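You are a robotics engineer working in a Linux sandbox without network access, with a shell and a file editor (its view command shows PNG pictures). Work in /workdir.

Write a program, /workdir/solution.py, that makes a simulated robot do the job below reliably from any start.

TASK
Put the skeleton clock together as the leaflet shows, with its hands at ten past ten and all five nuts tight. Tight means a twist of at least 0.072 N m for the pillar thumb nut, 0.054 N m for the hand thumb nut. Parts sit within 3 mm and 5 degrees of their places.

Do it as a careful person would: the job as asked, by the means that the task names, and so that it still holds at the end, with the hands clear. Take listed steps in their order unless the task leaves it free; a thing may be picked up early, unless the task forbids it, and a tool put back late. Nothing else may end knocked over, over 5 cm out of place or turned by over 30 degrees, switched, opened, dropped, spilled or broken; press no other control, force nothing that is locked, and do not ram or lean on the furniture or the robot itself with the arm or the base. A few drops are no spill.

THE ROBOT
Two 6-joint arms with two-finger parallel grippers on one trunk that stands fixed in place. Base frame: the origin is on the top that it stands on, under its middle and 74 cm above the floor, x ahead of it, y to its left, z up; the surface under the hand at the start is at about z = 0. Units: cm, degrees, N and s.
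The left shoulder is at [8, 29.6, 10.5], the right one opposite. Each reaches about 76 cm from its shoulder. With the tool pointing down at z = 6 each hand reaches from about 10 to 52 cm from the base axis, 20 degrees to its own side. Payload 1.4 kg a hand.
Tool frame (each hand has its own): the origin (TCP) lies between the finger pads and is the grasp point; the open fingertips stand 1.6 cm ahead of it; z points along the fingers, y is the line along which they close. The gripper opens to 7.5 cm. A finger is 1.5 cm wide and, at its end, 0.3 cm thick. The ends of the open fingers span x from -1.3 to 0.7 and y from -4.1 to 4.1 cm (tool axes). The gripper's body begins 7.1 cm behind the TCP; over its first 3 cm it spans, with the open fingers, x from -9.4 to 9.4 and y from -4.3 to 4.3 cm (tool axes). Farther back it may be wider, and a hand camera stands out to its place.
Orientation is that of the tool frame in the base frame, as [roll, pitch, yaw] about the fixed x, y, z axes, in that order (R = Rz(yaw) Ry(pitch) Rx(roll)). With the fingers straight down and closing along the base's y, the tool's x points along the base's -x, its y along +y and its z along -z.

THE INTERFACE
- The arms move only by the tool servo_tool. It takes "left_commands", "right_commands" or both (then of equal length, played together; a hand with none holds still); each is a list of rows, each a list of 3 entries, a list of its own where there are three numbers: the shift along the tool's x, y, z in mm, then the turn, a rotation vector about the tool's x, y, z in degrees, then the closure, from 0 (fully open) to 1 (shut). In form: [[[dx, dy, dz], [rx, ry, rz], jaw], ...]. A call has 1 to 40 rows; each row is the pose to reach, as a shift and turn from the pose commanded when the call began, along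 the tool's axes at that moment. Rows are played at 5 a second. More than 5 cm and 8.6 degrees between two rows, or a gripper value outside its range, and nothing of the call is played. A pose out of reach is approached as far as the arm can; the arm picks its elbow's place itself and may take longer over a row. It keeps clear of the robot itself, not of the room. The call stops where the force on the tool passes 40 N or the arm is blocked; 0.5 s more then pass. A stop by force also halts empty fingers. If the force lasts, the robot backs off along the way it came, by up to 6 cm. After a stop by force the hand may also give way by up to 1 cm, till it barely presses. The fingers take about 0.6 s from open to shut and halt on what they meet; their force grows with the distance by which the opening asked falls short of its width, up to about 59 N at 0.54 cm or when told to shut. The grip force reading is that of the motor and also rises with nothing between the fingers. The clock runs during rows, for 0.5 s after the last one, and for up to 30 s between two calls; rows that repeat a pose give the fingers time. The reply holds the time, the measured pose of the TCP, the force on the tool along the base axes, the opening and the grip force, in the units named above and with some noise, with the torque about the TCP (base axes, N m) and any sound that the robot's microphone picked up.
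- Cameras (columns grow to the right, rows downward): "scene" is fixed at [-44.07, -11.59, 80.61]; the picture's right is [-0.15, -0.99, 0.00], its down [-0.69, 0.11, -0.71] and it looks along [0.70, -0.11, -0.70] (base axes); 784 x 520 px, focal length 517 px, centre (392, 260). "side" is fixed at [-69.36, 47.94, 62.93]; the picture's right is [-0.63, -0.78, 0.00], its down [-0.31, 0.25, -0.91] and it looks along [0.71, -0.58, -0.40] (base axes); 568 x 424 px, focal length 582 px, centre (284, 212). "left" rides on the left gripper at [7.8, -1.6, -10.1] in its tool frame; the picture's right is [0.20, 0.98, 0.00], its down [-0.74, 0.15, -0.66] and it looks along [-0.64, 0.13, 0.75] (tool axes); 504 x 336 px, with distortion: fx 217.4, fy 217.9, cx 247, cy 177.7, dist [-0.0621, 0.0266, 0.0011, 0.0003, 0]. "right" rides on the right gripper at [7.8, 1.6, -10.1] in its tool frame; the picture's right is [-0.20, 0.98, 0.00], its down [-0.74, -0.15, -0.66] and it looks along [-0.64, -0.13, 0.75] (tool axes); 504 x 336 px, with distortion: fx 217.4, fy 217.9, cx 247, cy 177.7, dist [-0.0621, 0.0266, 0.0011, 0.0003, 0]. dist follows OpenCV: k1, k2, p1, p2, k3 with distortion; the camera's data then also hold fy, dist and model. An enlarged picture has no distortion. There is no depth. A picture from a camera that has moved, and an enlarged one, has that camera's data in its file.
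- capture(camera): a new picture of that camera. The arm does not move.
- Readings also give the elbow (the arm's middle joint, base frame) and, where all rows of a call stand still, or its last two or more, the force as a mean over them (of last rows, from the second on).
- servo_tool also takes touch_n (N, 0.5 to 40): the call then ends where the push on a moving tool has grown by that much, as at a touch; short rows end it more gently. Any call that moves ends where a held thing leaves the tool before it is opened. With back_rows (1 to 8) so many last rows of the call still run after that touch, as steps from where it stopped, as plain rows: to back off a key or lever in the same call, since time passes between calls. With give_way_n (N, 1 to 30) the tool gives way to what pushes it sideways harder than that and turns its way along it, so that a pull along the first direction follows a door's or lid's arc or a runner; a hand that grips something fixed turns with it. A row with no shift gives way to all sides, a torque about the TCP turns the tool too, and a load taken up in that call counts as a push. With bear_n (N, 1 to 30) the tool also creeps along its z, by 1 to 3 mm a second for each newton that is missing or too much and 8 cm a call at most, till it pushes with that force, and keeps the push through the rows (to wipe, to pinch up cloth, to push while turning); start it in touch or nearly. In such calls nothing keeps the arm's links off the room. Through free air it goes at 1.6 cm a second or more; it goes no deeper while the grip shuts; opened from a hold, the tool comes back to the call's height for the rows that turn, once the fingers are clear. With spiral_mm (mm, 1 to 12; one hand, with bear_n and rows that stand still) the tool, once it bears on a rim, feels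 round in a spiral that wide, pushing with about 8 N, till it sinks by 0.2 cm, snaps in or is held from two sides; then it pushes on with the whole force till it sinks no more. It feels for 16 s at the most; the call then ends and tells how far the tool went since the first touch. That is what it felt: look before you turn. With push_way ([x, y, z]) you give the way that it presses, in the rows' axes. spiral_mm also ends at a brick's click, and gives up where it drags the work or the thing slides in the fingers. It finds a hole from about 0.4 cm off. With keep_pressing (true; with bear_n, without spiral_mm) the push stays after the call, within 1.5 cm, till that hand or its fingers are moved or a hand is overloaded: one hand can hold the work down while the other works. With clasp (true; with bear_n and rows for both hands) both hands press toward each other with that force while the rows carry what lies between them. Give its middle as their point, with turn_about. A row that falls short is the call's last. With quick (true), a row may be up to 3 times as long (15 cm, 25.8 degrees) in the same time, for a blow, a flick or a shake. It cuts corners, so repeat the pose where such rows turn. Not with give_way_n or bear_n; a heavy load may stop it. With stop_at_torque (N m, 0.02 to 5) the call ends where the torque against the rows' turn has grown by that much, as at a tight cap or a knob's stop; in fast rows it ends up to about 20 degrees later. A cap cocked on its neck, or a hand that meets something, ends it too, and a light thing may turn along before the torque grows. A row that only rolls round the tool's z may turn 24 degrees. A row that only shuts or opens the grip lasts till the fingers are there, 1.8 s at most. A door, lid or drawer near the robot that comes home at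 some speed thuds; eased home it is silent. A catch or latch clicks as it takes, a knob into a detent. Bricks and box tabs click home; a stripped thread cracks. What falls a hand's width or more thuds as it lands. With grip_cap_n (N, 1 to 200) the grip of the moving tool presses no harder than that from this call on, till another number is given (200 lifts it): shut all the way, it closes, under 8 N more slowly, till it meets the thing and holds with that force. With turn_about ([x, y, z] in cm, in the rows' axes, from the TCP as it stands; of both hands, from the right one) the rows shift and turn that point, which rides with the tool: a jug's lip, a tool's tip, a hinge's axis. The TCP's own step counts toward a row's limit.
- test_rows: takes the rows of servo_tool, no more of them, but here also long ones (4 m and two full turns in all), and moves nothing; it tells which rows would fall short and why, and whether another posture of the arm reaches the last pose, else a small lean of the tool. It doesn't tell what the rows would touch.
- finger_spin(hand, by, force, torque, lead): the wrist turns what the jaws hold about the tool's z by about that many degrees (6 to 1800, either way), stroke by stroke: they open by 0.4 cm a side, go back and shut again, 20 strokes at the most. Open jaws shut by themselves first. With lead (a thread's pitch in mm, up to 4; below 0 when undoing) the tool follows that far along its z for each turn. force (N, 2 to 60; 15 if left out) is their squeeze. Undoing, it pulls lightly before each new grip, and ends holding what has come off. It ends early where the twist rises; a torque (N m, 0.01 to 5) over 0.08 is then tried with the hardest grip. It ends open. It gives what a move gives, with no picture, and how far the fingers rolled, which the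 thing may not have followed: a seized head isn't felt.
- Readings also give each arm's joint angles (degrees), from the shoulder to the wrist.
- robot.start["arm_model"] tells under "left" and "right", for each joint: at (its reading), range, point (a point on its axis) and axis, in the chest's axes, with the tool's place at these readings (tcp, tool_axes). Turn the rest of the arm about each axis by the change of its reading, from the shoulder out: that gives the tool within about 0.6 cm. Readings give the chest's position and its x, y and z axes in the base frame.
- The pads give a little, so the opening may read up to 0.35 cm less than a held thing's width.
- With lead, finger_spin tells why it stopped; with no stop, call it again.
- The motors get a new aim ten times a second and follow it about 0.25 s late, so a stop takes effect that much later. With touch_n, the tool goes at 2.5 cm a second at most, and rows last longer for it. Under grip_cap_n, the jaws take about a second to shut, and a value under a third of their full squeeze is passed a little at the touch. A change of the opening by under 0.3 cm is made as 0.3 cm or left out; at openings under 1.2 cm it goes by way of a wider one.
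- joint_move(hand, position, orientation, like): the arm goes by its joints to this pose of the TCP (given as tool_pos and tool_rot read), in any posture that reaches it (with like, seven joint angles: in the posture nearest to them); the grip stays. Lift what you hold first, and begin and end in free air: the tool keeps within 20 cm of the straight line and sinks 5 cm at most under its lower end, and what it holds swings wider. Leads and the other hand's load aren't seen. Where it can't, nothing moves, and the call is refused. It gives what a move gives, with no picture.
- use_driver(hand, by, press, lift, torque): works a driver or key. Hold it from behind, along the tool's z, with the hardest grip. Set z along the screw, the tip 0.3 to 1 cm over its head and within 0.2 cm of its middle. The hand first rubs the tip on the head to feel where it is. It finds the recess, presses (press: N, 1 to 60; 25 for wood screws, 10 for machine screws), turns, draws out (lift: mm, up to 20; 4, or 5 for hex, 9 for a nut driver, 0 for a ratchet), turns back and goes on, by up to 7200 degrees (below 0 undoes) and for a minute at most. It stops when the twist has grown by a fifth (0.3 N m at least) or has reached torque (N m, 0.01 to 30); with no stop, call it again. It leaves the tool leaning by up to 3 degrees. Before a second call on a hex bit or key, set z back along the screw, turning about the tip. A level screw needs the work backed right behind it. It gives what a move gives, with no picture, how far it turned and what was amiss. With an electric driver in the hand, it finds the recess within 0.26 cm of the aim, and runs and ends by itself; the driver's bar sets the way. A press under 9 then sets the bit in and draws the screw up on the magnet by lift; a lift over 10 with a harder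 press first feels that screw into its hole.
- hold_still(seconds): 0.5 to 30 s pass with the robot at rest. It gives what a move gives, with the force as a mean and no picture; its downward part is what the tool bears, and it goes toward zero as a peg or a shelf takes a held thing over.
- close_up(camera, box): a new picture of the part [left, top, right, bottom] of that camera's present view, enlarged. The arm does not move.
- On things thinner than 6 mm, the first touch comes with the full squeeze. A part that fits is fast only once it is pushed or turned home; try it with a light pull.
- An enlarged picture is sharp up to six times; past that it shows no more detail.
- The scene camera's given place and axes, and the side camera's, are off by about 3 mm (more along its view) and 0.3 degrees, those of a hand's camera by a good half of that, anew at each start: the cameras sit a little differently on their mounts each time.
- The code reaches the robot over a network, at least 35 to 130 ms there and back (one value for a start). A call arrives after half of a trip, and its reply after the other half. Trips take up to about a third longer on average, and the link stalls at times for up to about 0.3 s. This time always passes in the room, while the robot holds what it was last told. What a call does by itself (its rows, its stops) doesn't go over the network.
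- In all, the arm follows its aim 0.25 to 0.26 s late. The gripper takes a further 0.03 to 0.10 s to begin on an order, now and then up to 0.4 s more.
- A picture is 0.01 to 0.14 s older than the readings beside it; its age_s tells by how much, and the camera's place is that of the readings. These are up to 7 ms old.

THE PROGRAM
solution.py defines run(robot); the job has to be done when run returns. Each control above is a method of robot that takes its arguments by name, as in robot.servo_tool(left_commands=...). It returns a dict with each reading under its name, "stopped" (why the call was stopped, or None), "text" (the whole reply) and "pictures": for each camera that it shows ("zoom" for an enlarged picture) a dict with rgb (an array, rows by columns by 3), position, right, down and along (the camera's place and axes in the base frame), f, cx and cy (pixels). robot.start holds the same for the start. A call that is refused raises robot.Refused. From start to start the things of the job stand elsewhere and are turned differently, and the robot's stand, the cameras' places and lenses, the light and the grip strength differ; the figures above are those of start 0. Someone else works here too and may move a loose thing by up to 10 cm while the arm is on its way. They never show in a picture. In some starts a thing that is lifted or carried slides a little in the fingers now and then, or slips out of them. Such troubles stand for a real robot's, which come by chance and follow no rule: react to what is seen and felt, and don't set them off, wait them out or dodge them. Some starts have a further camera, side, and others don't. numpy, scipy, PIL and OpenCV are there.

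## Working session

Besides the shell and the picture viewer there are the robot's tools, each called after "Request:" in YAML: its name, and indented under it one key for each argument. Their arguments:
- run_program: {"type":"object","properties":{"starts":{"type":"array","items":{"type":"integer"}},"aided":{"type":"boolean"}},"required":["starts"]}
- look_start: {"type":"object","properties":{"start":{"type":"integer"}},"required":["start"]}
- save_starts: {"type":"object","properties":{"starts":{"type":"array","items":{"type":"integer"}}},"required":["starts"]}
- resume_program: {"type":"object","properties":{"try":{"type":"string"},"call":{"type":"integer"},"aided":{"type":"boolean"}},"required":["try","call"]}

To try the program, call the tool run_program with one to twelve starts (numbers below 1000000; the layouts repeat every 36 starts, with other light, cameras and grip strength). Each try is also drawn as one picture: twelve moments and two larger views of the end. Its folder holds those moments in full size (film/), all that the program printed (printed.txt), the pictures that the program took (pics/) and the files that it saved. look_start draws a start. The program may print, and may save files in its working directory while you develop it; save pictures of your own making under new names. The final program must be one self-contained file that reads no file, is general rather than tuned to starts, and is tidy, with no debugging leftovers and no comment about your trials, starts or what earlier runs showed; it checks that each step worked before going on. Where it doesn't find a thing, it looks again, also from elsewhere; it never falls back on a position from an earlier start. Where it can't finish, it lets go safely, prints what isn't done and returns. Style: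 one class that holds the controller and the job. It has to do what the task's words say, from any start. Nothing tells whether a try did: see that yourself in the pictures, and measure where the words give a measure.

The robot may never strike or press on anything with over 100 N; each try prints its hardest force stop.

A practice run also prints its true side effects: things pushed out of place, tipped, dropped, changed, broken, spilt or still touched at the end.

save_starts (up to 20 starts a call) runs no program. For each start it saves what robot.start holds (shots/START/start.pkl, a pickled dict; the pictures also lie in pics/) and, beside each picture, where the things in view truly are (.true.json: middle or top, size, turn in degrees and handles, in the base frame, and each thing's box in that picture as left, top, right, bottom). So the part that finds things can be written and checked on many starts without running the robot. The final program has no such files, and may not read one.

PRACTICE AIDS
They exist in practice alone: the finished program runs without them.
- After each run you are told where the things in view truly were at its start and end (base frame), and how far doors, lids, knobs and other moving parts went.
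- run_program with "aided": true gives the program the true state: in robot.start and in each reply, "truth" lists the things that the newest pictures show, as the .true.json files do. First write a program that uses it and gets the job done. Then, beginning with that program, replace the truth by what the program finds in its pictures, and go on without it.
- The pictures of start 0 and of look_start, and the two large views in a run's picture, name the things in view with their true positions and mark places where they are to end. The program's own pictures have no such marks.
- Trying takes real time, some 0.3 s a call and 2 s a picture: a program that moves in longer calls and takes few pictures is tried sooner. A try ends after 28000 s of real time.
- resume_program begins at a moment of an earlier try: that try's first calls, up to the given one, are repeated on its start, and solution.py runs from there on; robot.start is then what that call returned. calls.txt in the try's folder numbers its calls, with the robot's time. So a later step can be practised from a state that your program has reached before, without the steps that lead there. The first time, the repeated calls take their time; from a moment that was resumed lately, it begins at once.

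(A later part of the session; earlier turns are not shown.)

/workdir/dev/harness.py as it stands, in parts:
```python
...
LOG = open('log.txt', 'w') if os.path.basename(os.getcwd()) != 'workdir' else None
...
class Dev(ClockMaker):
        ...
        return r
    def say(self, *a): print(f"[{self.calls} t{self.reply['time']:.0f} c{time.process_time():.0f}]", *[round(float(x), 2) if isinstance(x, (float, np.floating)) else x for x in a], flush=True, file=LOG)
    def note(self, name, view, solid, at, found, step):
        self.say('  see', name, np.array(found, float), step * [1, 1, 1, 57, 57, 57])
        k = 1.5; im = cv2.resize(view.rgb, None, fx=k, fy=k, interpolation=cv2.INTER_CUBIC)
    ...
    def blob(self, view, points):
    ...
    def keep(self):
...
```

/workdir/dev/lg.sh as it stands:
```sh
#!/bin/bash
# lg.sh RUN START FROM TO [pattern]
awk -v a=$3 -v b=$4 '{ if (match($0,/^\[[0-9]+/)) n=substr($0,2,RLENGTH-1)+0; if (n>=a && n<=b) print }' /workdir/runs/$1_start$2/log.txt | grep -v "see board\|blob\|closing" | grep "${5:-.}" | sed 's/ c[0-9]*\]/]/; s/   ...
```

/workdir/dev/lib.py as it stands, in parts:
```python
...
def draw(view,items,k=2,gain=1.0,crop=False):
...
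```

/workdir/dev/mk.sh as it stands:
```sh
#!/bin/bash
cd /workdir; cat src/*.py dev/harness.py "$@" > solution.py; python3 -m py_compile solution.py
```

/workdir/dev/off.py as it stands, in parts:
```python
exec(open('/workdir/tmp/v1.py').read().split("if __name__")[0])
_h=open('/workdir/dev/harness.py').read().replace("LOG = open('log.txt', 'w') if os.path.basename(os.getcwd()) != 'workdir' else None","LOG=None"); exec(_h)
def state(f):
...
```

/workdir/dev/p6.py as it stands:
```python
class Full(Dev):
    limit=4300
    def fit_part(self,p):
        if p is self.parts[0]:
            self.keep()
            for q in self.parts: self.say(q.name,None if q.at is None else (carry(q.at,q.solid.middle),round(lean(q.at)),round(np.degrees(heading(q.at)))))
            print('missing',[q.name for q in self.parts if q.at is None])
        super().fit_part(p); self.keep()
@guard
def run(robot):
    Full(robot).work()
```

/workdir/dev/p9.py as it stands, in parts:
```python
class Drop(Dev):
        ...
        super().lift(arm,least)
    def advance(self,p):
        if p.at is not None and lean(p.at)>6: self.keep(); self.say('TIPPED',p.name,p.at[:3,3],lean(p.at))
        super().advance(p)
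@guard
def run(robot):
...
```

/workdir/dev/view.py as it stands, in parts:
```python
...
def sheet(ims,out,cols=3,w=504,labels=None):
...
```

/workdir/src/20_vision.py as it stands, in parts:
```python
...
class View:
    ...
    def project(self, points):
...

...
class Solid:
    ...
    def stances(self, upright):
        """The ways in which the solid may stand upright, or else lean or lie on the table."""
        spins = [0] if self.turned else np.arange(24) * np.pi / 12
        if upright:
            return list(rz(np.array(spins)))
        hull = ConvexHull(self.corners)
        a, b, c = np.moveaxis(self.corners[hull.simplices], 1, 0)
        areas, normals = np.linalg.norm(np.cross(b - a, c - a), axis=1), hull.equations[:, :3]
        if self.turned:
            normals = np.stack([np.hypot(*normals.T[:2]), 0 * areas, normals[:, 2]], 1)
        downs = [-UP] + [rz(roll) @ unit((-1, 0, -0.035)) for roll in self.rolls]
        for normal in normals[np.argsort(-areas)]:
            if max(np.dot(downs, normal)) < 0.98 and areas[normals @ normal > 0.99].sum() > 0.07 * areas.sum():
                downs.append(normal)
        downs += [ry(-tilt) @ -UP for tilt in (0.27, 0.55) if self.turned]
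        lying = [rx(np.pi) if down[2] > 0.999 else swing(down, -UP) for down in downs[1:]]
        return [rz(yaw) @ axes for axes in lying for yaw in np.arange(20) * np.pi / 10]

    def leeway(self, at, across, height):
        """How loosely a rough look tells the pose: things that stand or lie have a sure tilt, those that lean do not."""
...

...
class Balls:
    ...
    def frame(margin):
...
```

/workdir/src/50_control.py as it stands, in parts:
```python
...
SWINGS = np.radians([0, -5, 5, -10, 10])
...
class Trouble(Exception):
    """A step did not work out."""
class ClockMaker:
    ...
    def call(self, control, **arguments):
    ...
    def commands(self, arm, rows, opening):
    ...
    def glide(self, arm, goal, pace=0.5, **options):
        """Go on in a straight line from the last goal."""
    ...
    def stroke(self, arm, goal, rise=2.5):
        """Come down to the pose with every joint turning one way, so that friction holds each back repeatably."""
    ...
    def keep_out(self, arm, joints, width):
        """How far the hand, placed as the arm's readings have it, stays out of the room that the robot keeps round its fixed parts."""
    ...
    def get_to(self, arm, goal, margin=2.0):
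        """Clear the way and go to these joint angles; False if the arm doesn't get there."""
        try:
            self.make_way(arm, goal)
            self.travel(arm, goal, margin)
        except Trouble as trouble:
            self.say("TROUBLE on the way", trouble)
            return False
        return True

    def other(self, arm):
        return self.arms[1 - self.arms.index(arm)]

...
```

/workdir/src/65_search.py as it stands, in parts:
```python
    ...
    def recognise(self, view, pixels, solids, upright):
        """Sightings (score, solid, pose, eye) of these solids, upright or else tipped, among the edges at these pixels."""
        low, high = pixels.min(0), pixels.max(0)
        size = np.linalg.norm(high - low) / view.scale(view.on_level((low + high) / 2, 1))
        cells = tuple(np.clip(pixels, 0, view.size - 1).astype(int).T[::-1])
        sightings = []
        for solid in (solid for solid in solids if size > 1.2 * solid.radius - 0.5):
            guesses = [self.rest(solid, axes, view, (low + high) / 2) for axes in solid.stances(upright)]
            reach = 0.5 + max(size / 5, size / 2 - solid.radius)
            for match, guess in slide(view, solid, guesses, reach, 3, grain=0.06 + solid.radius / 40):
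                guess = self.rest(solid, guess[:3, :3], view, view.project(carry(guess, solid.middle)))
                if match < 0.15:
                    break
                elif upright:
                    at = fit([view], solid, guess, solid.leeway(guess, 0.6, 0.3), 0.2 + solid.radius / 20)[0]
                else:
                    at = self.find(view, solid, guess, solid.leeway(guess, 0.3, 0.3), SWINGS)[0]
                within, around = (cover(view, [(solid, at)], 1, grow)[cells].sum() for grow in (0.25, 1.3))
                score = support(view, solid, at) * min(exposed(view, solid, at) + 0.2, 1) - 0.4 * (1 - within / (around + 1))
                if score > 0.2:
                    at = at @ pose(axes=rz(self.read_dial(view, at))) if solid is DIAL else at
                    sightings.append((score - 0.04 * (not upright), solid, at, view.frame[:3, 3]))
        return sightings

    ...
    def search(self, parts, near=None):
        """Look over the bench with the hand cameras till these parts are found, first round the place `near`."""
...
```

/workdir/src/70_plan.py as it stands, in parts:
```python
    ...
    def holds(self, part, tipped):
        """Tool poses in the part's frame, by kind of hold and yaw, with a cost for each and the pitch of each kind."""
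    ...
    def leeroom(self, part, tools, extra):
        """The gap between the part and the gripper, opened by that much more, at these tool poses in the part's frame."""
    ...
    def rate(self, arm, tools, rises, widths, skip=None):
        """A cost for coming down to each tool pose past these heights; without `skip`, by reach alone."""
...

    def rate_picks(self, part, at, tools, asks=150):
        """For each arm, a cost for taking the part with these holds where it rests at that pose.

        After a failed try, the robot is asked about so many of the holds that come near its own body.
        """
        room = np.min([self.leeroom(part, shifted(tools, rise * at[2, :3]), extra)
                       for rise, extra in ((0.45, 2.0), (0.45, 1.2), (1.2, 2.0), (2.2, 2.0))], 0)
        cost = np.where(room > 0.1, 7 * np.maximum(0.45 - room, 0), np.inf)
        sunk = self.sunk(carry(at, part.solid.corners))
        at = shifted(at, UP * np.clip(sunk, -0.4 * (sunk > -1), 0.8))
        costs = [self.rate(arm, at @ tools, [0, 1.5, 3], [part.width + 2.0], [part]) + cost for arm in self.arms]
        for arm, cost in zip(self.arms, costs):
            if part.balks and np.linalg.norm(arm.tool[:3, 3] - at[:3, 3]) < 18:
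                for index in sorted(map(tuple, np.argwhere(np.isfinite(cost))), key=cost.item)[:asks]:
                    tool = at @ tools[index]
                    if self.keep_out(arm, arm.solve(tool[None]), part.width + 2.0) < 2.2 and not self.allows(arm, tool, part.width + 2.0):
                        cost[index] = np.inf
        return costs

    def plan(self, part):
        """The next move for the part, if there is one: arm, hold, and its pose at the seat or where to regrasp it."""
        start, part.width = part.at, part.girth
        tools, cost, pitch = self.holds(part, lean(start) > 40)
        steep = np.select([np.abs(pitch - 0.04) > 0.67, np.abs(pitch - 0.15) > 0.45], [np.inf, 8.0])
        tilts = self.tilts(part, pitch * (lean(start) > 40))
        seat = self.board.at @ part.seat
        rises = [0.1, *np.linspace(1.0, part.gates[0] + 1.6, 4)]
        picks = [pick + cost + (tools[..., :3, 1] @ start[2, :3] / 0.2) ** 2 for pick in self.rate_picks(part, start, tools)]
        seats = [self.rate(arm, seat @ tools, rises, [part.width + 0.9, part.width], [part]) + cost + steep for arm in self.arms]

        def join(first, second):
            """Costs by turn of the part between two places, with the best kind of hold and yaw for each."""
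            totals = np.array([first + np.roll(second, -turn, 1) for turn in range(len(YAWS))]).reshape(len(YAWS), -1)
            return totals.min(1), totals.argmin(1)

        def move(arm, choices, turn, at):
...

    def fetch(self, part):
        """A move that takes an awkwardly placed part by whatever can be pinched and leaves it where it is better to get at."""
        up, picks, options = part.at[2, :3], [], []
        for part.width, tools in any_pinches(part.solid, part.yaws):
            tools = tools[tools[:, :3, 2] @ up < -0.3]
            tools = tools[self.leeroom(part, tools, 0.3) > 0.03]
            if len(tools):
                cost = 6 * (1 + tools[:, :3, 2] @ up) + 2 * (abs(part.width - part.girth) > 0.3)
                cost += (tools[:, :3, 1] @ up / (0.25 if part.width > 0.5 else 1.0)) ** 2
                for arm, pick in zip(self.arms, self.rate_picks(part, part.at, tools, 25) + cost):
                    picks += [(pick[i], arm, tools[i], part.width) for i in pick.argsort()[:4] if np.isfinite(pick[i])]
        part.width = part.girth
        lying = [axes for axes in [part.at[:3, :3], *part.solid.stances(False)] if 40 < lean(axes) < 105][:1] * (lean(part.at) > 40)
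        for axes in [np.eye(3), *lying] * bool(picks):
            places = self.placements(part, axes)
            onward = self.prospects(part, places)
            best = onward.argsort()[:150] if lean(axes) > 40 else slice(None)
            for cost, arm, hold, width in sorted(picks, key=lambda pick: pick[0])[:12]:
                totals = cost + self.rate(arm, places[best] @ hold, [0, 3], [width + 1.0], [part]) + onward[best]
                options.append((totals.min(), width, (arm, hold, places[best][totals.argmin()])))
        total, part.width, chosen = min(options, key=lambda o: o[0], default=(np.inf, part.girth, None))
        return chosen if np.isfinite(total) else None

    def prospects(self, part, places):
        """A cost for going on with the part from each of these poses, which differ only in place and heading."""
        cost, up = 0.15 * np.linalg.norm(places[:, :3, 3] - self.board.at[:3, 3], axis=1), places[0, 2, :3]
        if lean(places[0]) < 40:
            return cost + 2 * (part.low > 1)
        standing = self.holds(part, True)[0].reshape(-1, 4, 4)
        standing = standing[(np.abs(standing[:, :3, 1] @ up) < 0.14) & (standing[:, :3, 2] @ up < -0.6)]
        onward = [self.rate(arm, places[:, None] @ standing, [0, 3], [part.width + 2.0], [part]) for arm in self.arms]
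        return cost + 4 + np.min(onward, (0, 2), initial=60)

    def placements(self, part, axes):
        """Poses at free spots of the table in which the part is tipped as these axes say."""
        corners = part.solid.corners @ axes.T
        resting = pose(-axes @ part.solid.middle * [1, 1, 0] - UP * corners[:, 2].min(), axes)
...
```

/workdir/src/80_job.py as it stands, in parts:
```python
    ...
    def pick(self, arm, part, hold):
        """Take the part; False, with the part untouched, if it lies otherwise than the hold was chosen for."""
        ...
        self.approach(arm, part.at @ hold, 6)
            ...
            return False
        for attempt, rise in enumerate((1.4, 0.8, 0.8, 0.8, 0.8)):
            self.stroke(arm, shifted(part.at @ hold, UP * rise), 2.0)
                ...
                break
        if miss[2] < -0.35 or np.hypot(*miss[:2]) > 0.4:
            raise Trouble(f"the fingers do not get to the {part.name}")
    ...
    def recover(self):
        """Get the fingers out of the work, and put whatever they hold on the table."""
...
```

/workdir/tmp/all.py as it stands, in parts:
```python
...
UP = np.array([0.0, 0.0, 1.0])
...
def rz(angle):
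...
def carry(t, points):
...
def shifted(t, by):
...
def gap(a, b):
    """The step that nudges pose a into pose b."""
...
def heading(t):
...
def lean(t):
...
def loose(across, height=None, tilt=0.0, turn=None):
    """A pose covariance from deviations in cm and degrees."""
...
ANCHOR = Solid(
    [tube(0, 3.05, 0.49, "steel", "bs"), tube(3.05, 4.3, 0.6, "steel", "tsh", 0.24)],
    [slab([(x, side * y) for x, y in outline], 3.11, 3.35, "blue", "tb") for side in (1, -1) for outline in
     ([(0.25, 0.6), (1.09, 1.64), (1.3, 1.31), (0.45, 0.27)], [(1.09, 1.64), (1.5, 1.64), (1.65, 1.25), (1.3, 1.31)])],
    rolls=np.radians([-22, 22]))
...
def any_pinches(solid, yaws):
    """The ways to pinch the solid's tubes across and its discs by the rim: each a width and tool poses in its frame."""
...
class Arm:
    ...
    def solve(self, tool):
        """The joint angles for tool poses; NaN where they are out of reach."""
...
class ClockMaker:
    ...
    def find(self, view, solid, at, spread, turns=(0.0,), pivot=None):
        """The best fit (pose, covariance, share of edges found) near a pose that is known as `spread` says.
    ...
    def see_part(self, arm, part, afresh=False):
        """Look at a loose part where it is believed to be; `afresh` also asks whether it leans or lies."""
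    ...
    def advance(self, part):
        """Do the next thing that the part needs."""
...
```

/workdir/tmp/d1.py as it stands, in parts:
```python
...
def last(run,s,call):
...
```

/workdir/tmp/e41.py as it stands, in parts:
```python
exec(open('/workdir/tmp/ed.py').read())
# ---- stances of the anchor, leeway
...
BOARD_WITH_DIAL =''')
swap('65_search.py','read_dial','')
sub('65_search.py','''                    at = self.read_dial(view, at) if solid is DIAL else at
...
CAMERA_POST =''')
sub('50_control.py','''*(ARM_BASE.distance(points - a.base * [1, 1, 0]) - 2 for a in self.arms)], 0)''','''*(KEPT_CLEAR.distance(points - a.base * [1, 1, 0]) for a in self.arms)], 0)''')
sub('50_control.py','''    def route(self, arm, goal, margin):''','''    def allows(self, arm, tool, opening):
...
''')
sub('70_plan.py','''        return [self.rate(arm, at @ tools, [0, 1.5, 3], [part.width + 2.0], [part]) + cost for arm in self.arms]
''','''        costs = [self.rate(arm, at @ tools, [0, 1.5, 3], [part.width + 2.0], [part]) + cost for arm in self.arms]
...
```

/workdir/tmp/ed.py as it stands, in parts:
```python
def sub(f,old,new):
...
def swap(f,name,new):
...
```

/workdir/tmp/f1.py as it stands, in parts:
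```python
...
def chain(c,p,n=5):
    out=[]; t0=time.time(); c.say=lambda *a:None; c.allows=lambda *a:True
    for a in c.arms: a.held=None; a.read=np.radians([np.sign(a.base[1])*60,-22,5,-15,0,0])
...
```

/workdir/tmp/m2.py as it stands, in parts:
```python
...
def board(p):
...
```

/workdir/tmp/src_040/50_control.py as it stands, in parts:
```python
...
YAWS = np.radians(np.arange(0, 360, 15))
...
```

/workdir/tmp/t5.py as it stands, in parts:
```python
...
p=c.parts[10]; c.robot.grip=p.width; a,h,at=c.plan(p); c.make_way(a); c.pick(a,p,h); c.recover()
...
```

View /workdir/tmp/a.png

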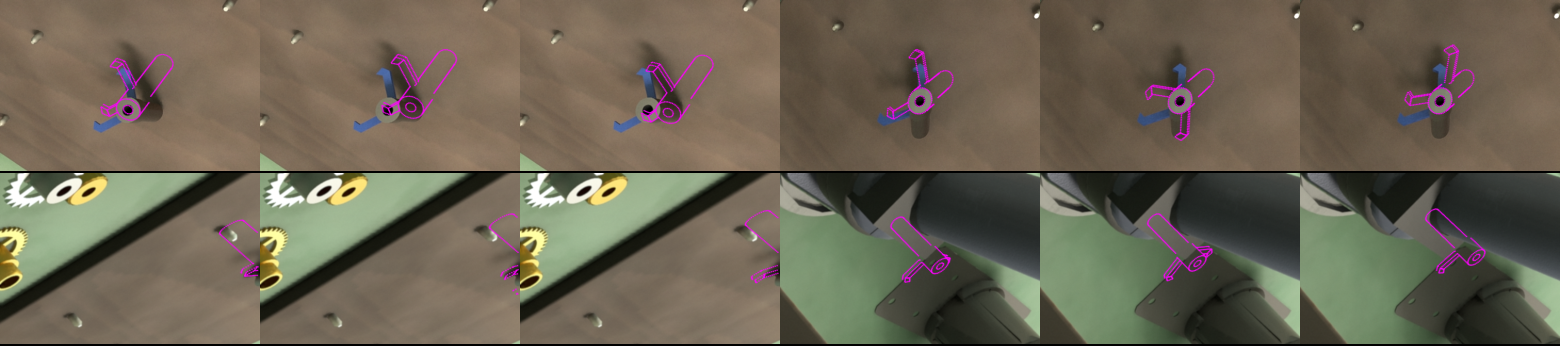

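```bash
cd /workdir && sed -n 5,72p src/20_vision.py; sed -n 253,334p src/20_vision.py
```

```text
class View:
    """An undistorted picture with its camera; `frame` has the columns right, down, along."""

    def __init__(self, picture, frame=None):
        self.rgb = picture["rgb"]
        self.f = picture["f"]
        self.centre = np.array([picture["cx"], picture["cy"]]) - 0.5
        axes = np.array([picture["right"], picture["down"], picture["along"]], float).T
        self.told = pose(picture["position"], Rotation.from_matrix(axes).as_matrix())
        self.frame = self.told if frame is None else frame
        self.size = np.array(self.rgb.shape[1::-1])
        self.hidden = []
        self._tones, self._edges = {}, {}

    def slim(self):
        """Drop what was worked out from the picture, to keep it for later."""
        self._tones, self._edges = {}, {}
        return self

    def project(self, points):
        local = carry(inverse(self.frame), points)
        depth = np.maximum(local[..., 2:], 0.1)
        return local[..., :2] / depth * self.f + self.centre

    def rays(self, pixels):
        flat = (np.asarray(pixels, float) - self.centre) / self.f
        return np.concatenate([flat, np.ones_like(flat[..., :1])], -1) @ self.frame[:3, :3].T

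    def on_level(self, pixels, z=0.0):
        ray = self.rays(pixels)
        return self.frame[:3, 3] + ray * (z - self.frame[2, 3]) / np.minimum(ray[..., 2:], -1e-3)

    def scale(self, point):
        """Pixels to the cm at that point."""
        return self.f / max((point - self.frame[:3, 3]) @ self.frame[:3, 2], 1.0)

    def inside(self, pixels, border=3):
        return np.all((pixels > border) & (pixels < self.size - 1 - border), -1)

    def tones(self, blur=0.8):
        """Log brightness with stressed colour differences, which the light's strength hardly changes."""
        if blur not in self._tones:
            logs = np.log(cv2.GaussianBlur(self.rgb.astype(np.float32), (0, 0), blur) + 12)
            mix = np.array([[0.33, 0.34, 0.33], [1.0, -1.0, 0.0], [0.35, 0.35, -0.7]], np.float32)
            self._tones[blur] = cv2.transform(logs, mix)
        return self._tones[blur]

    def edges(self, shrink):
        """How clearly each pixel of the shrunk picture lies near an edge, for eight directions."""
        if shrink not in self._edges:
            tones = cv2.resize(self.tones(), None, fx=1 / shrink, fy=1 / shrink, interpolation=cv2.INTER_AREA)
            gx, gy = cv2.Sobel(tones, -1, 1, 0) / 8, cv2.Sobel(tones, -1, 0, 1) / 8
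            xx, yy, xy = (gx * gx).sum(2), (gy * gy).sum(2), (gx * gy).sum(2)
            matches = [((xx - yy) * np.cos(a) + 2 * xy * np.sin(a)) / (xx + yy + 0.03 ** 2) for a in np.arange(8) * np.pi / 4]
            self._edges[shrink] = [cv2.GaussianBlur(np.where(m > 0, m ** 3, 0.3 * m).astype(np.float32), (0, 0), 0.9) for m in matches]
        return self._edges[shrink]

    def busy(self):
        """The pixels that lie on a clear edge."""
        tones = self.tones(1.0)
        power = np.sqrt((cv2.Sobel(tones, -1, 1, 0) ** 2 + cv2.Sobel(tones, -1, 0, 1) ** 2).sum(2)) / 8
        return power > 0.03 + 2 * cv2.blur(np.minimum(power, 0.02), (41, 41))

    def sample(self, pixels, blur=0.8):
        grid = pixels.reshape(len(pixels), -1, 2).astype(np.float32)
        values = cv2.remap(self.tones(blur), grid, None, cv2.INTER_LINEAR, borderMode=cv2.BORDER_REPLICATE)
        return values.reshape(pixels.shape[:-1] + (3,))

def visible_edges(view, solid, at, most=500):
    """Edge points of the solid at pose `at` that the view can see: points, pixels, normals, sharpness."""
    eye = carry(inverse(at), view.frame[:3, 3])
    spacing = max(3.0 / view.scale(carry(at, solid.middle)), solid.radius / 80)
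    points, ways, sharp = solid.outline(eye, spacing)
    world = carry(at, points)
    keep = np.flatnonzero(view.inside(view.project(world)) & ((world - view.frame[:3, 3]) @ view.frame[:3, 2] > 2))
    if len(keep) > 2 * most:
        keep = keep[np.linspace(0, len(keep) - 1, 2 * most).astype(int)]
    keep = keep[~solid.hides(points[keep], eye)]
    keep = keep[unhidden(view.frame[:3, 3], world[keep], view.hidden)]
    pixels = view.project(world[keep])
    way = view.project(world[keep] + 0.01 * ways[keep] @ at[:3, :3].T) - pixels
    way /= np.maximum(np.linalg.norm(way, axis=1), 1e-9)[:, None]
    return points[keep], pixels, way[:, ::-1] * [1, -1], sharp[keep]


def edge_peaks(view, pixels, normals, reach, blur=0.8):
    """Where along each normal the picture has edges of the same direction, and how clear they are."""
    steps = np.arange(-reach - 2, reach + 3)
    across = np.array([-1.5, 0, 1.5]) * max(blur, 1)
    along = normals[:, ::-1] * [1, -1]
    grid = (pixels[:, None, None] + steps[:, None, None] * normals[:, None, None]
            + across[:, None] * along[:, None, None])
    tones = view.sample(grid, blur)
    middle = tones.mean(2)
    rise = np.linalg.norm(middle[:, 2:] - middle[:, :-2], axis=2) / 2
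    askew = np.linalg.norm(tones[:, 1:-1, 2] - tones[:, 1:-1, 0], axis=2) / (2 * across[2])
    a, b, c = rise[:, :-2], rise[:, 1:-1], rise[:, 2:]
    place = steps[2:-2] + np.clip(0.5 * (a - c) / np.minimum(a - 2 * b + c, -1e-9), -0.5, 0.5)
    power = np.maximum(b - 1.5 * askew[:, 1:-1], 0) * max(blur, 1)
    clear = np.where((b > a) & (b >= c), power ** 2 / (power ** 2 + 0.03 ** 2), 0)
    return place, clear


def fit(views, solid, start, spread, reach=0.3, mean=None):
    """Fit the solid's edges to the views.

    `spread` is the 6 x 6 covariance of the pose round `mean`; `reach` (cm) is how far off the edges
    of `start` may lie. Returns the pose, its covariance and the share of edges that were found.
    """
    mean = start if mean is None else mean
    prior = np.linalg.inv(spread)
    at, known, found = start, prior, 0.0
    finest = min(0.7 / v.scale(carry(start, solid.middle)) for v in views)
    stages = [reach / 2]
    while stages[-1] > 1.3 * finest:
        stages.append(max(stages[-1] / 2.2, finest))
    for width in stages + stages[-1:]:
        lines = []
        for view in views:
            points, pixels, normals, sharp = visible_edges(view, solid, at)
            if len(points) > 5:
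                scale = view.scale(carry(at, solid.middle))
                sigma = np.maximum(width * scale, np.where(sharp < 1, max(0.05 * scale, 0.7), 0.7))
                blur = 0.8 if width * scale < 5 else 1.6
                place, clear = edge_peaks(view, pixels, normals, int(2.5 * sigma.max()) + 1, blur)
                lines.append((view, points, pixels, normals, sharp, sigma, place, clear))
        if not lines:
            return start, spread, 0.0
        for _ in range(4):
            known, pull, hits, total = prior.copy(), prior @ gap(at, mean), 0.0, 0.0
            for view, points, pixels, normals, sharp, sigma, place, clear in lines:
                world = carry(at, points)
                now = view.project(world)
                miss = place - ((now - pixels) * normals).sum(1)[:, None]
                likely = clear * np.exp(-0.5 * (miss / sigma[:, None]) ** 2)
                weight = likely.sum(1)
                error = (likely * miss).sum(1) / (weight + 1e-9)
                depth = (world - view.frame[:3, 3]) @ view.frame[:3, 2]
                slope = np.column_stack([normals * view.f, -((now - view.centre) * normals).sum(1)])
                slope = slope / depth[:, None] @ view.frame[:3, :3].T
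                slope = np.hstack([slope, np.cross(world - at[:3, 3], slope)])
                trust = sharp * weight / (weight + 0.25) / sigma ** 2 / 4
                known += slope.T @ (slope * trust[:, None])
                pull += slope.T @ (trust * error)
                hits += (sharp * (clear * np.exp(-0.5 * (miss / (1.6 * sigma[:, None])) ** 2)).max(1)).sum()
                total += sharp.sum()
            at, found = nudged(at, np.linalg.solve(known, pull)), hits / total
    return at, np.linalg.inv(known), found
```

```bash
cd /workdir && grep -h '!!' runs/041_*/log.txt | grep -v test_rows | cut -c1-230; echo; grep -h '!!' runs/041_start17/log.txt | grep test_rows | cut -c1-330 | sed -n '1,4p;30,33p'; W=150 dev/lg.sh 041 9 366 383 | tail -12;  W=150 dev/lg.sh 041 9 460 474 | tail -7; W=150 dev/lg.sh 041 22 305 321 | tail -7
```

```text
   !! 206 servo_tool None | time: 256.1 left hand out of reach, approached as far as the arm can: row 12 (row 12: the arm would meet the robot's body; short by 0.4 cm and 0.0 degrees) left joints allow a turn about the tool's z of
   !! 265 servo_tool None | time: 274.5 left hand out of reach, approached as far as the arm can: row 10 (row 10: the arm would meet the robot's body; short by 0.5 cm and 0.0 degrees) left joints allow a turn about the tool's z of
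   !! 319 servo_tool stopped in row 10 (right hand): the held thing left the tool; the commanded pose is now the measured one | time: 455.6 right joints allow a turn about the tool's z of: [40.0, -60.0] stopped in row 10 (right ha
   !! 527 servo_tool None | time: 737.6 left hand out of reach, approached as far as the arm can: row 2 (row 2: the arm would meet the robot's body; short by 0.7 cm and 2.0 degrees) left joints allow a turn about the tool's z of: 
   !! 394 servo_tool stopped in row 20 (left hand): the arm was blocked (arm near the robot's body); the commanded pose is now the measured one | time: 517.8 left joints allow a turn about the tool's z of: [130.0, -50.0] stops so 
   !! 397 servo_tool None | time: 522.3 left hand out of reach, approached as far as the arm can: row 5 (row 5: the arm would meet the robot's body; short by 0.5 cm and 2.0 degrees) left joints allow a turn about the tool's z of: 
   !! 400 servo_tool None | time: 526.8 left hand out of reach, approached as far as the arm can: row 5 (row 5: the arm would meet the robot's body; short by 0.6 cm and 2.0 degrees) left joints allow a turn about the tool's z of: 
   !! 452 servo_tool None | time: 581.8 left hand out of reach, approached as far as the arm can: row 6 (row 6: the arm would meet the robot's body; short by 0.3 cm and 1.0 degrees) left joints allow a turn about the tool's z of: 
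   !! 439 servo_tool stopped in row 26 (left hand): the held thing left the tool; the commanded pose is now the measured one | time: 609.7 left joints allow a turn about the tool's z of: [100.0, -140.0] heard: thud stopped in row 
   !! 645 servo_tool stopped in row 4 (right hand): the held thing left the tool; the commanded pose is now the measured one | time: 1000.7 right joints allow a turn about the tool's z of: [140.0, -10.0] stopped in row 4 (right ha
   !! 381 servo_tool stopped in row 13 (left hand): the held thing left the tool; the commanded pose is now the measured one | time: 532.9 left joints allow a turn about the tool's z of: [70.0, -30.0] stopped in row 13 (left hand)
   !! 472 servo_tool stopped in row 10 (left hand): the held thing left the tool; the commanded pose is now the measured one | time: 642.4 left joints allow a turn about the tool's z of: [120.0, -120.0] stopped in row 10 (left han

   !! 211 test_rows None | left hand would fall short: row 6, 7, 8, 9, 10, 11, 12, 13, 14, 15 (row 6: the arm would meet the robot's body; short by 0.5 cm and 13.0 degrees; no clear posture reaches the last pose from here; it does with the tool turned by [-14.0, 4.0, -1.0] degrees about the base axes)
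   !! 212 test_rows None | left hand would fall short: row 15 (row 15: the arm would meet the robot's body; short by 0.5 cm and 0.0 degrees; no clear posture reaches the last pose from here; it does with the tool turned by [-13.0, 8.0, 0.0] degrees about the base axes)
   !! 213 test_rows None | left hand would fall short: row 15 (row 15: the arm would meet the robot's body; short by 0.7 cm and 0.0 degrees; no clear posture reaches the last pose from here; it does with the tool turned by [-11.0, 11.0, 1.0] degrees about the base axes)
   !! 214 test_rows None | left hand would fall short: row 13, 14, 15 (row 13: the arm would meet the robot's body; short by 0.9 cm and 0.0 degrees; no clear posture reaches the last pose from here)
   !! 240 test_rows None | left hand would fall short: row 6, 7, 8, 9, 10, 11, 12, 13, 14, 15 (row 6: the arm would meet the robot's body; short by 0.5 cm and 15.0 degrees; no clear posture reaches the last pose from here; it does with the tool turned by [-9.0, 9.0, 8.0] degrees about the base axes)
   !! 241 test_rows None | left hand would fall short: row 5, 6, 7, 8, 9, 10, 11, 12, 13, 14, 15 (row 5: the arm would meet the robot's body; short by 0.2 cm and 6.0 degrees; no clear posture reaches the last pose from here; it does with the tool turned by [-14.0, 4.0, -3.0] degrees about the base axes)
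   !! 242 test_rows None | every row is in reach
   !! 243 test_rows None | left hand would fall short: row 5, 6, 7, 8, 9, 10, 11, 12, 13, 14, 15 (row 5: the arm would meet the robot's body; short by 0.5 cm and 11.0 degrees; no clear posture reaches the last pose from here; it does with the tool turned by [-10.0, 11.0, 2.0] degrees about the base axes)
[369 t507] see anchor [0.69 0.72] [ 0.05 -0.02 -0.17 0.11 -0.46 -0.15]
[371 t511] see anchor [0.75 0.76] [-0.1 -0.13 -0.06 0.03 0.21 -0.19]
[371 t511] pick miss [-0.23 -0.36 0.3 ]
[373 t514] see anchor [0.72 0.74] [-0. -0.01 -0.01 -0.01 -0.08 -0.09]
[373 t514] pick miss [ 0.05 -0.06 0.06]
[375 t516] see anchor [0.77 0.8 ] [ 0.01 0.02 0. -0. 0.12 0.02]
[375 t516] down miss [ 0.09 -0.08 0.11]
[376 t518] width 1.09 29.7
[378 t520] see held [0.74 1. ] [ 0.14 0.05 -0.07 0.11 0.16 0.75]
[380 t530] see held [0.74 1. ] [ 0.05 -0.16 0.09 -0.06 -0.18 0.02]
 !! 381 servo_tool stopped in row 13 (left hand): the held thing left the tool; the commanded pose is now the measured one | time: 532.9 left joints a
[382 t534] TROUBLE the anchor slipped out of the fingers
[466 t633] down miss [-0.12 -0.11 -0.51]
[468 t635] see escape wheel [0.68 0.66] [-0.01 0.01 0.02 0.36 0.04 -0.05]
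[468 t635] down miss [-0.09 -0.12 0.08]
[469 t637] width 1.07 30.4
[471 t639] see held [0.62 1. ] [ 0.05 -0.12 -0.02 -0.49 -0.34 -0.35]
 !! 472 servo_tool stopped in row 10 (left hand): the held thing left the tool; the commanded pose is now the measured one | time: 642.4 left joints a
[473 t643] TROUBLE the escape wheel slipped out of the fingers
[313 t445] pick miss [ 0.12 -0.12 0.12]
[315 t447] see anchor [0.69 0.71] [ 0.02 -0.07 -0.02 0.44 0.12 -0.07]
[315 t447] down miss [ 0.02 -0.2 -0.14]
[316 t450] width 1.06 29.7
[318 t452] see held [0.64 1. ] [-0.01 0.04 0.02 0.55 0.25 0.34]
 !! 319 servo_tool stopped in row 10 (right hand): the held thing left the tool; the commanded pose is now the measured one | time: 455.6 right joints
[320 t456] TROUBLE the anchor slipped out of the fingers
```

```bash
cd /workdir && W=250 dev/lg.sh 041 25 391 456 | grep -v test_rows | grep -E "plan|!!|TROUBLE|see anchor" | cut -c1-260;  grep '!! 394' runs/041_start25/log.txt; sed -n '392,398p' runs/041_start25/calls.txt | cut -c1-200; tail -5 runs/041_start25/printed.txt
```

```text
[393 t510] plan anchor 1.2 left False [15. 9. 0.] 12.0 [ 17.34 -20.49 51.98 -19.94 -5.76 26.55] [-79.36 7.36 26.95 -25.55 6.96 -39.88]
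 !! 394 servo_tool stopped in row 20 (left hand): the arm was blocked (arm near the robot's body); the commanded pose is now the measured one | time: 517.8 left joints allow a turn about the tool's z of: [130.0, -50.0] stops so far: 1 stopped in row 
 !! 397 servo_tool None | time: 522.3 left hand out of reach, approached as far as the arm can: row 5 (row 5: the arm would meet the robot's body; short by 0.5 cm and 2.0 degrees) left joints allow a turn about the tool's z of: [90.0, -20.0] stops so
 !! 400 servo_tool None | time: 526.8 left hand out of reach, approached as far as the arm can: row 5 (row 5: the arm would meet the robot's body; short by 0.6 cm and 2.0 degrees) left joints allow a turn about the tool's z of: [100.0, -20.0] stops s
[402 t530] TROUBLE the arm was stopped on its way
[422 t534] plan anchor 1.2 left False [18. 15. 0.] 25.0 [ 22.24 -6.03 47.93 -17.67 -9.43 20.23] [-75.39 6.52 33.99 -22.51 16.4 -41.81]
[424 t539] see anchor [0.71 0.66] [ 0.06 -0.42 0.33 0.01 0.5 0.19]
[426 t542] see anchor [0.65 0.68] [-0.03 0.04 -0.06 -0.02 0.61 -0.11]
[428 t546] see anchor [0.68 0.68] [ 0.01 -0.01 -0.04 -0.03 0.59 -0.03]
[430 t548] see anchor [0.67 0.67] [ 0.01 0.01 0. -0.06 0.67 0.01]
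[434 t554] TROUBLE the anchor was dropped
[448 t569] plan anchor 1.2 left False [ 17.48 -12. 0. ] 22.5 [ 35.23 -13.24 52.2 -18.77 -11.87 30.32] [-89.01 34.29 -6.79 -28.34 21.79 -90.78]
[451 t580] see anchor [0.72 0.68] [-0.06 -0.54 0.32 -0.13 0.27 0.06]
 !! 452 servo_tool None | time: 581.8 left hand out of reach, approached as far as the arm can: row 6 (row 6: the arm would meet the robot's body; short by 0.3 cm and 1.0 degrees) left joints allow a turn about the tool's z of: [40.0, -10.0] stops so
[453 t583] TROUBLE the arm was stopped on its way down
   !! 394 servo_tool stopped in row 20 (left hand): the arm was blocked (arm near the robot's body); the commanded pose is now the measured one | time: 517.8 left joints allow a turn about the tool's z of: [130.0, -50.0] stops so far: 1 stopped in row 20 (left hand): the arm was blocked (arm near the robot's body); the commanded pose is now the measured one
392 510.2 s close_up
393 510.3 s close_up
394 517.8 s servo_tool
395 518.6 s joint_move
396 520.7 s servo_tool
397 522.3 s servo_tool
398 523.0 s joint_move
barrel 360; large wheel 435; copper wheel 510; anchor 690; escape wheel 952; front plate 1040; minute wheel 1081; cannon pinion 1263; done
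```

```bash
cd /workdir && cp -r src tmp/src_041 && cat > tmp/e42.py <<'E'
exec(open('tmp/ed.py').read())
sub('20_vision.py',"for tilt in (0.27, 0.55) if self.turned]","for tilt in (0.27, 0.55)]")
sub('65_search.py',"""                else:
                    at = self.find(view, solid, guess, solid.leeway(guess, 0.3, 0.3), SWINGS)[0]
""","""                elif solid.turned or lean(guess) > 45:
                    at = self.find(view, solid, guess, solid.leeway(guess, 0.3, 0.3), SWINGS)[0]
                else:
                    at = self.find(view, solid, guess, loose(0.4, 0.3, 10, 180), YAWS, guess)[0]
""")
swap('70_plan.py','rate_picks','''    def snugness(self, part, up, tools):
        """A cost for how near the open gripper passes the part on its way down to these holds; `up` is in the part's frame."""
        room = np.min([self.leeroom(part, shifted(tools, rise * up), extra)
                       for rise, extra in ((0.45, 2.0), (0.45, 1.2), (1.2, 2.0), (2.2, 2.0))], 0)
        return np.where(room > 0.1, 7 * np.maximum(0.45 - room, 0), np.inf)

    def rate_picks(self, part, tools, asks=150):
        """For each arm, a cost for taking the part with these holds.

        After a failed try, the robot is asked about so many of the holds that come near its own body.
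        """
        sunk, opening = self.sunk(carry(part.at, part.solid.corners)), part.width + 2.0
        at, snug = shifted(part.at, UP * np.clip(sunk, -0.4 * (sunk > -1), 0.8)), self.snugness(part, part.at[2, :3], tools)
        costs = [self.rate(arm, at @ tools, [0, 1.5, 3], [opening], [part]) + snug for arm in self.arms]
        for arm, cost in zip(self.arms, costs):
            if part.balks and np.linalg.norm(arm.tool[:3, 3] - at[:3, 3]) < 22:
                for rank, index in enumerate(sorted(map(tuple, np.argwhere(np.isfinite(cost))), key=cost.item)):
                    tool = at @ tools[index]
                    if self.keep_out(arm, arm.solve(tool[None]), opening) < 2.2:
                        cost[index] += self.objection(arm, tool, opening) if rank < asks else 30
        return costs
''')
swap('50_control.py','allows','''    def objection(self, arm, tool, opening):
        """A cost for what the robot, by its own test, has against going down to that tool pose and a little round it."""
        shifts = [(0, 0, 3), (0, 0, 1.5), (0, 0, 0), (0, 0, -0.6), *(rz(yaw) @ (0.7, 0, 0) for yaw in YAWS[::6])]
        near = np.array([arm.solve(shifted(tool, shift)) for shift in np.array(shifts)]) - arm.offset
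        rows, short = [*np.linspace(arm.aim, near[0], 13)[1:-1], *near], [14]
        with suppress(Trouble):
            listed = re.search(r"short: row ([\\d, ]*\\d)", self.call("test_rows", **self.commands(arm, rows, opening))["text"])
            short = [int(row) for row in listed[1].split(",")] if listed else []
        return np.inf if 14 in short else 4.0 * sum(row > 11 for row in short)
''')
sub('70_plan.py',"self.rate_picks(part, start, tools)]","self.rate_picks(part, tools)]")
swap('70_plan.py','fetch','''    def fetch(self, part):
        """A move that takes an awkwardly placed part by whatever can be pinched and leaves it where it is better to get at."""
        up, picks, options = part.at[2, :3], [], []
        for part.width, tools in any_pinches(part.solid, part.yaws):
            tools = tools[(tools[:, :3, 2] @ up < -0.3) & (self.leeroom(part, tools, 0.3) > 0.03)]
            if len(tools):
                cost = 6 * (1 + tools[:, :3, 2] @ up) + 2 * (abs(part.width - part.girth) > 0.3)
                cost += (tools[:, :3, 1] @ up / (0.25 if part.width > 0.5 else 1.0)) ** 2
                for arm, pick in zip(self.arms, self.rate_picks(part, tools, 25) + cost):
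                    picks += [(pick[i], arm, tools[i], part.width) for i in np.flatnonzero(np.isfinite(pick))]
        part.width = part.girth
        lying = [axes for axes in [part.at[:3, :3], *part.solid.stances(False)] if 40 < lean(axes) < 105][:1] * (lean(part.at) > 40)
        for axes in [np.eye(3), *lying] * bool(picks):
            places = self.placements(part, axes)
            onward = self.prospects(part, places) + 30 * (np.linalg.norm(places[:, :3, 3] - part.at[:3, 3], axis=1) < 4)
            best = onward.argsort()[:150] if lean(axes) > 40 else slice(None)
            for cost, arm, hold, width in sorted(picks, key=lambda pick: pick[0] + 30 * max(axes[2] @ pick[2][:3, 2] + 0.75, 0))[:16]:
                totals = cost + self.rate(arm, places[best] @ hold, [0, 3], [width + 1.0], [part]) + onward[best]
                options.append((totals.min(), width, (arm, hold, places[best][totals.argmin()])))
        total, part.width, chosen = min(options, key=lambda o: o[0], default=(np.inf, part.girth, None))
        return chosen if np.isfinite(total) else None
''')
swap('70_plan.py','prospects','''    def prospects(self, part, places):
        """A cost for going on with the part from each of these poses, which differ only in place and heading."""
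        cost, up = 0.15 * np.linalg.norm(places[:, :3, 3] - self.board.at[:3, 3], axis=1), places[0, 2, :3]
        if lean(places[0]) < 40:
            return cost + 2 * (part.low > 1)
        tools, ease, _ = self.holds(part, True)
        ease = ease + self.snugness(part, up, tools)
        good = (np.abs(tools[..., :3, 1] @ up) < 0.14) & (tools[..., :3, 2] @ up < -0.6) & np.isfinite(ease)
        if not good.any():
            return cost + 60
        onward = [self.rate(arm, places[:, None] @ tools[good], [0, 3], [part.width + 2.0], [part]) + ease[good] for arm in self.arms]
        return cost + 4 + np.min(onward, (0, 2), initial=60)
''')
s=open('src/80_job.py').read()
a=s.index("        for attempt, rise in enumerate((1.4, 0.8"); b=s.index("        if miss[2] < -0.35 or np.hypot")
s=s[:a]+'''
        def missed():
            self.see_part(arm, part)
            self.say("miss", gap(arm.tool, part.at @ hold)[:3])
            return gap(arm.tool, part.at @ hold)[:3]

        tall = part.low > 1 and lean(part.at) < 40
        for short in (0.12, 0.25, 0.35) if tall else (-min(0.15 * part.fumbles, 0.4),):
            for attempt, rise in enumerate((1.4, 0.8, 0.8, 0.8, 0.8)):
                self.stroke(arm, shifted(part.at @ hold, UP * rise), 2.0)
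                miss = missed()
                if attempt and np.hypot(*miss[:2]) < 0.1 + 0.03 * attempt:
                    break
            for step in range(4):
                self.glide(arm, shifted(arm.goal, UP * (miss[2] + (short if step == 0 or not tall else 0.06))), 0.3)
                miss = missed()
                if not -0.7 < miss[2] < -0.16 - 0.06 * tall:
                    break
            if not tall or miss[2] < 0.15:
                break
'''+s[b:]
s=s.replace('''            except Trouble as trouble:
                troubles.append(str(trouble))
                self.say("TROUBLE", trouble)
                self.recover()
                if troubles.count(troubles[-1]) == 6:
                    raise
''','''            except (Trouble, ValueError, IndexError) as trouble:
                troubles.append(str(trouble))
                self.say("TROUBLE", trouble)
                self.recover()
                if troubles.count(troubles[-1]) == 6:
                    raise Trouble(troubles[-1]) from None
''')
open('src/80_job.py','w').write(s)
h=open('dev/harness.py').read()
h=h.replace("    def say(self, *a): print(","    def say(self, *a):\n        if len(a) > 1 and isinstance(a[1], (ValueError, IndexError)): traceback.print_exc(file=LOG); print('NUMERIC', a[1])\n        print(")
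open('dev/harness.py','w').write(h)
E
python3 tmp/e42.py && sed -i 's/c.allows=lambda \*a:True/c.objection=lambda *a:0/' tmp/f1.py && cat > tmp/f3.py <<'E'
exec(open('/workdir/tmp/f1.py').read().split("if __name__=='__main__':\n  for s,st")[0])
for s,st,k in [((4,386,3),(20,238,2),(23,682,11)),((25,622,4),(17,203,1),(22,421,4))][int(sys.argv[1])]:
    c=last('041',s,st); p=c.parts[k]; print(s,p.name,p.at[:3,3],lean(p.at))
    if s in(17,22): m=c.fetch(p); print(m and (m[0].name,m[2][:3,3],p.width)); continue
    chain(c,p)
if sys.argv[1]=='1':
    c=last('041',2,290); ims=[]
    for n in (297,310,328,329):
        view,d=blob(f'runs/041_start2/b/{n:04d}.pkl'); t0=time.time()
        for sc,so,at,_ in c.recognise(view,view.project(d['points']),[ANCHOR],False): print(n,sc,at[:3,3],lean(at),time.time()-t0); ims.append(draw(view,[(so,at)],k=1))
    sheet(ims,'/workdir/tmp/a.png',6,260,['']*len(ims))
E
(python3 tmp/f3.py 0 > tmp/f1_0.txt 2>&1 &) ; timeout 560 python3 tmp/f3.py 1; sleep 20; cat tmp/f1_0.txt
```

```text
25 escape wheel [32.84  6.2   4.27] 127.6250313842608
   27 s fetch l w0.98 hold 83 world 45->10 lean 128->73 [16. -2.] | plan r w1.20 hold 58 world 15->53 lean 73->5 [ 39. -51.] | plan r w1.20 hold 16 world 11->16 lean 5->0 seat
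17 large wheel [13.33 37.66  0.18] 0.0
('left', array([18., 18.,  0.]), 1.2)
22 escape wheel [48.7  11.35 -0.15] 0.0
('left', array([39.,  3.,  0.]), 1.2)
297 0.18444673177297882 [34.32 16.04  1.46] 37.489744339511404 1.1113615036010742
310 0.6466601842089378 [33.89 17.13  1.71] 36.076434888016045 1.298283576965332
4 anchor [16.99 14.39  0.56] 88.51888160347501
   18 s fetch l w0.98 hold 83 world 6->6 lean 89->89 [15. 19.] | plan l w1.20 hold 58 world 31->53 lean 89->5 [ 33. -24.] | plan r w1.20 hold 16 world 11->16 lean 5->0 seat
20 copper wheel [8.26 7.4  3.38] 145.46793138061233
   21 s fetch l w0.98 hold 98 world 48->40 lean 145->58 [18. 16.] | plan l w1.20 hold 24 world 34->24 lean 58->0 seat
23 cannon pinion [12.83 25.57  0.91] 95.65958960882566
   1 s FAIL
```

```bash
cd /workdir && for s in 17 20 22 27 18 8 2; do echo $s $(stat -c '%y' runs/041_start$s/log.txt | cut -c12-19) $(stat -c '%y' runs/041_start$s/film.png | cut -c12-19) $(wc -l < runs/041_start$s/calls.txt) $(grep -c close_up runs/041_start$s/calls.txt); done; du -sh runs; df -h /workdir | tail -1
```

```text
17 21:23:50 00:00:00 287 135
20 21:30:12 00:00:00 496 167
22 21:34:36 00:00:00 461 258
27 21:40:38 00:00:00 649 367
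18 21:42:06 00:00:00 684 403
8 21:49:18 00:00:00 866 502
2 22:07:52 00:00:00 1692 1188
17G	runs
/dev/vda        252G   19G   63G  23% /
```

```bash
cd /workdir && sed -i 's/limit=4300/limit=3800/' dev/p6.py && python3 - <<'E'
s=open('dev/p6.py').read()
s=s.replace("@guard","    def advance(self,p):\n        if p.at is not None and lean(p.at)>6: self.keep(); self.say('TIPPED',p.name,p.at[:3,3],lean(p.at))\n        super().advance(p)\n@guard")
open('dev/p6.py','w').write(s)
E
dev/mk.sh dev/p6.py; (python3 tmp/t5.py 2 2>&1 | grep -E "NUMERIC|Error|TROUBLE|set down" | tail -8 | cut -c1-200) & (python3 tmp/t6.py 2 2>&1 | tail -2 | cut -c1-200); wait; rm -f tmp/w/state_*
```

```text
[38 t59 c4] RESULT minute hand [-0.  0.  0. -0.  0.  0.]
The clock is put together, with its nuts tight.
[537 t1020 c52] set down [-0.  -0.  -0.5]
```

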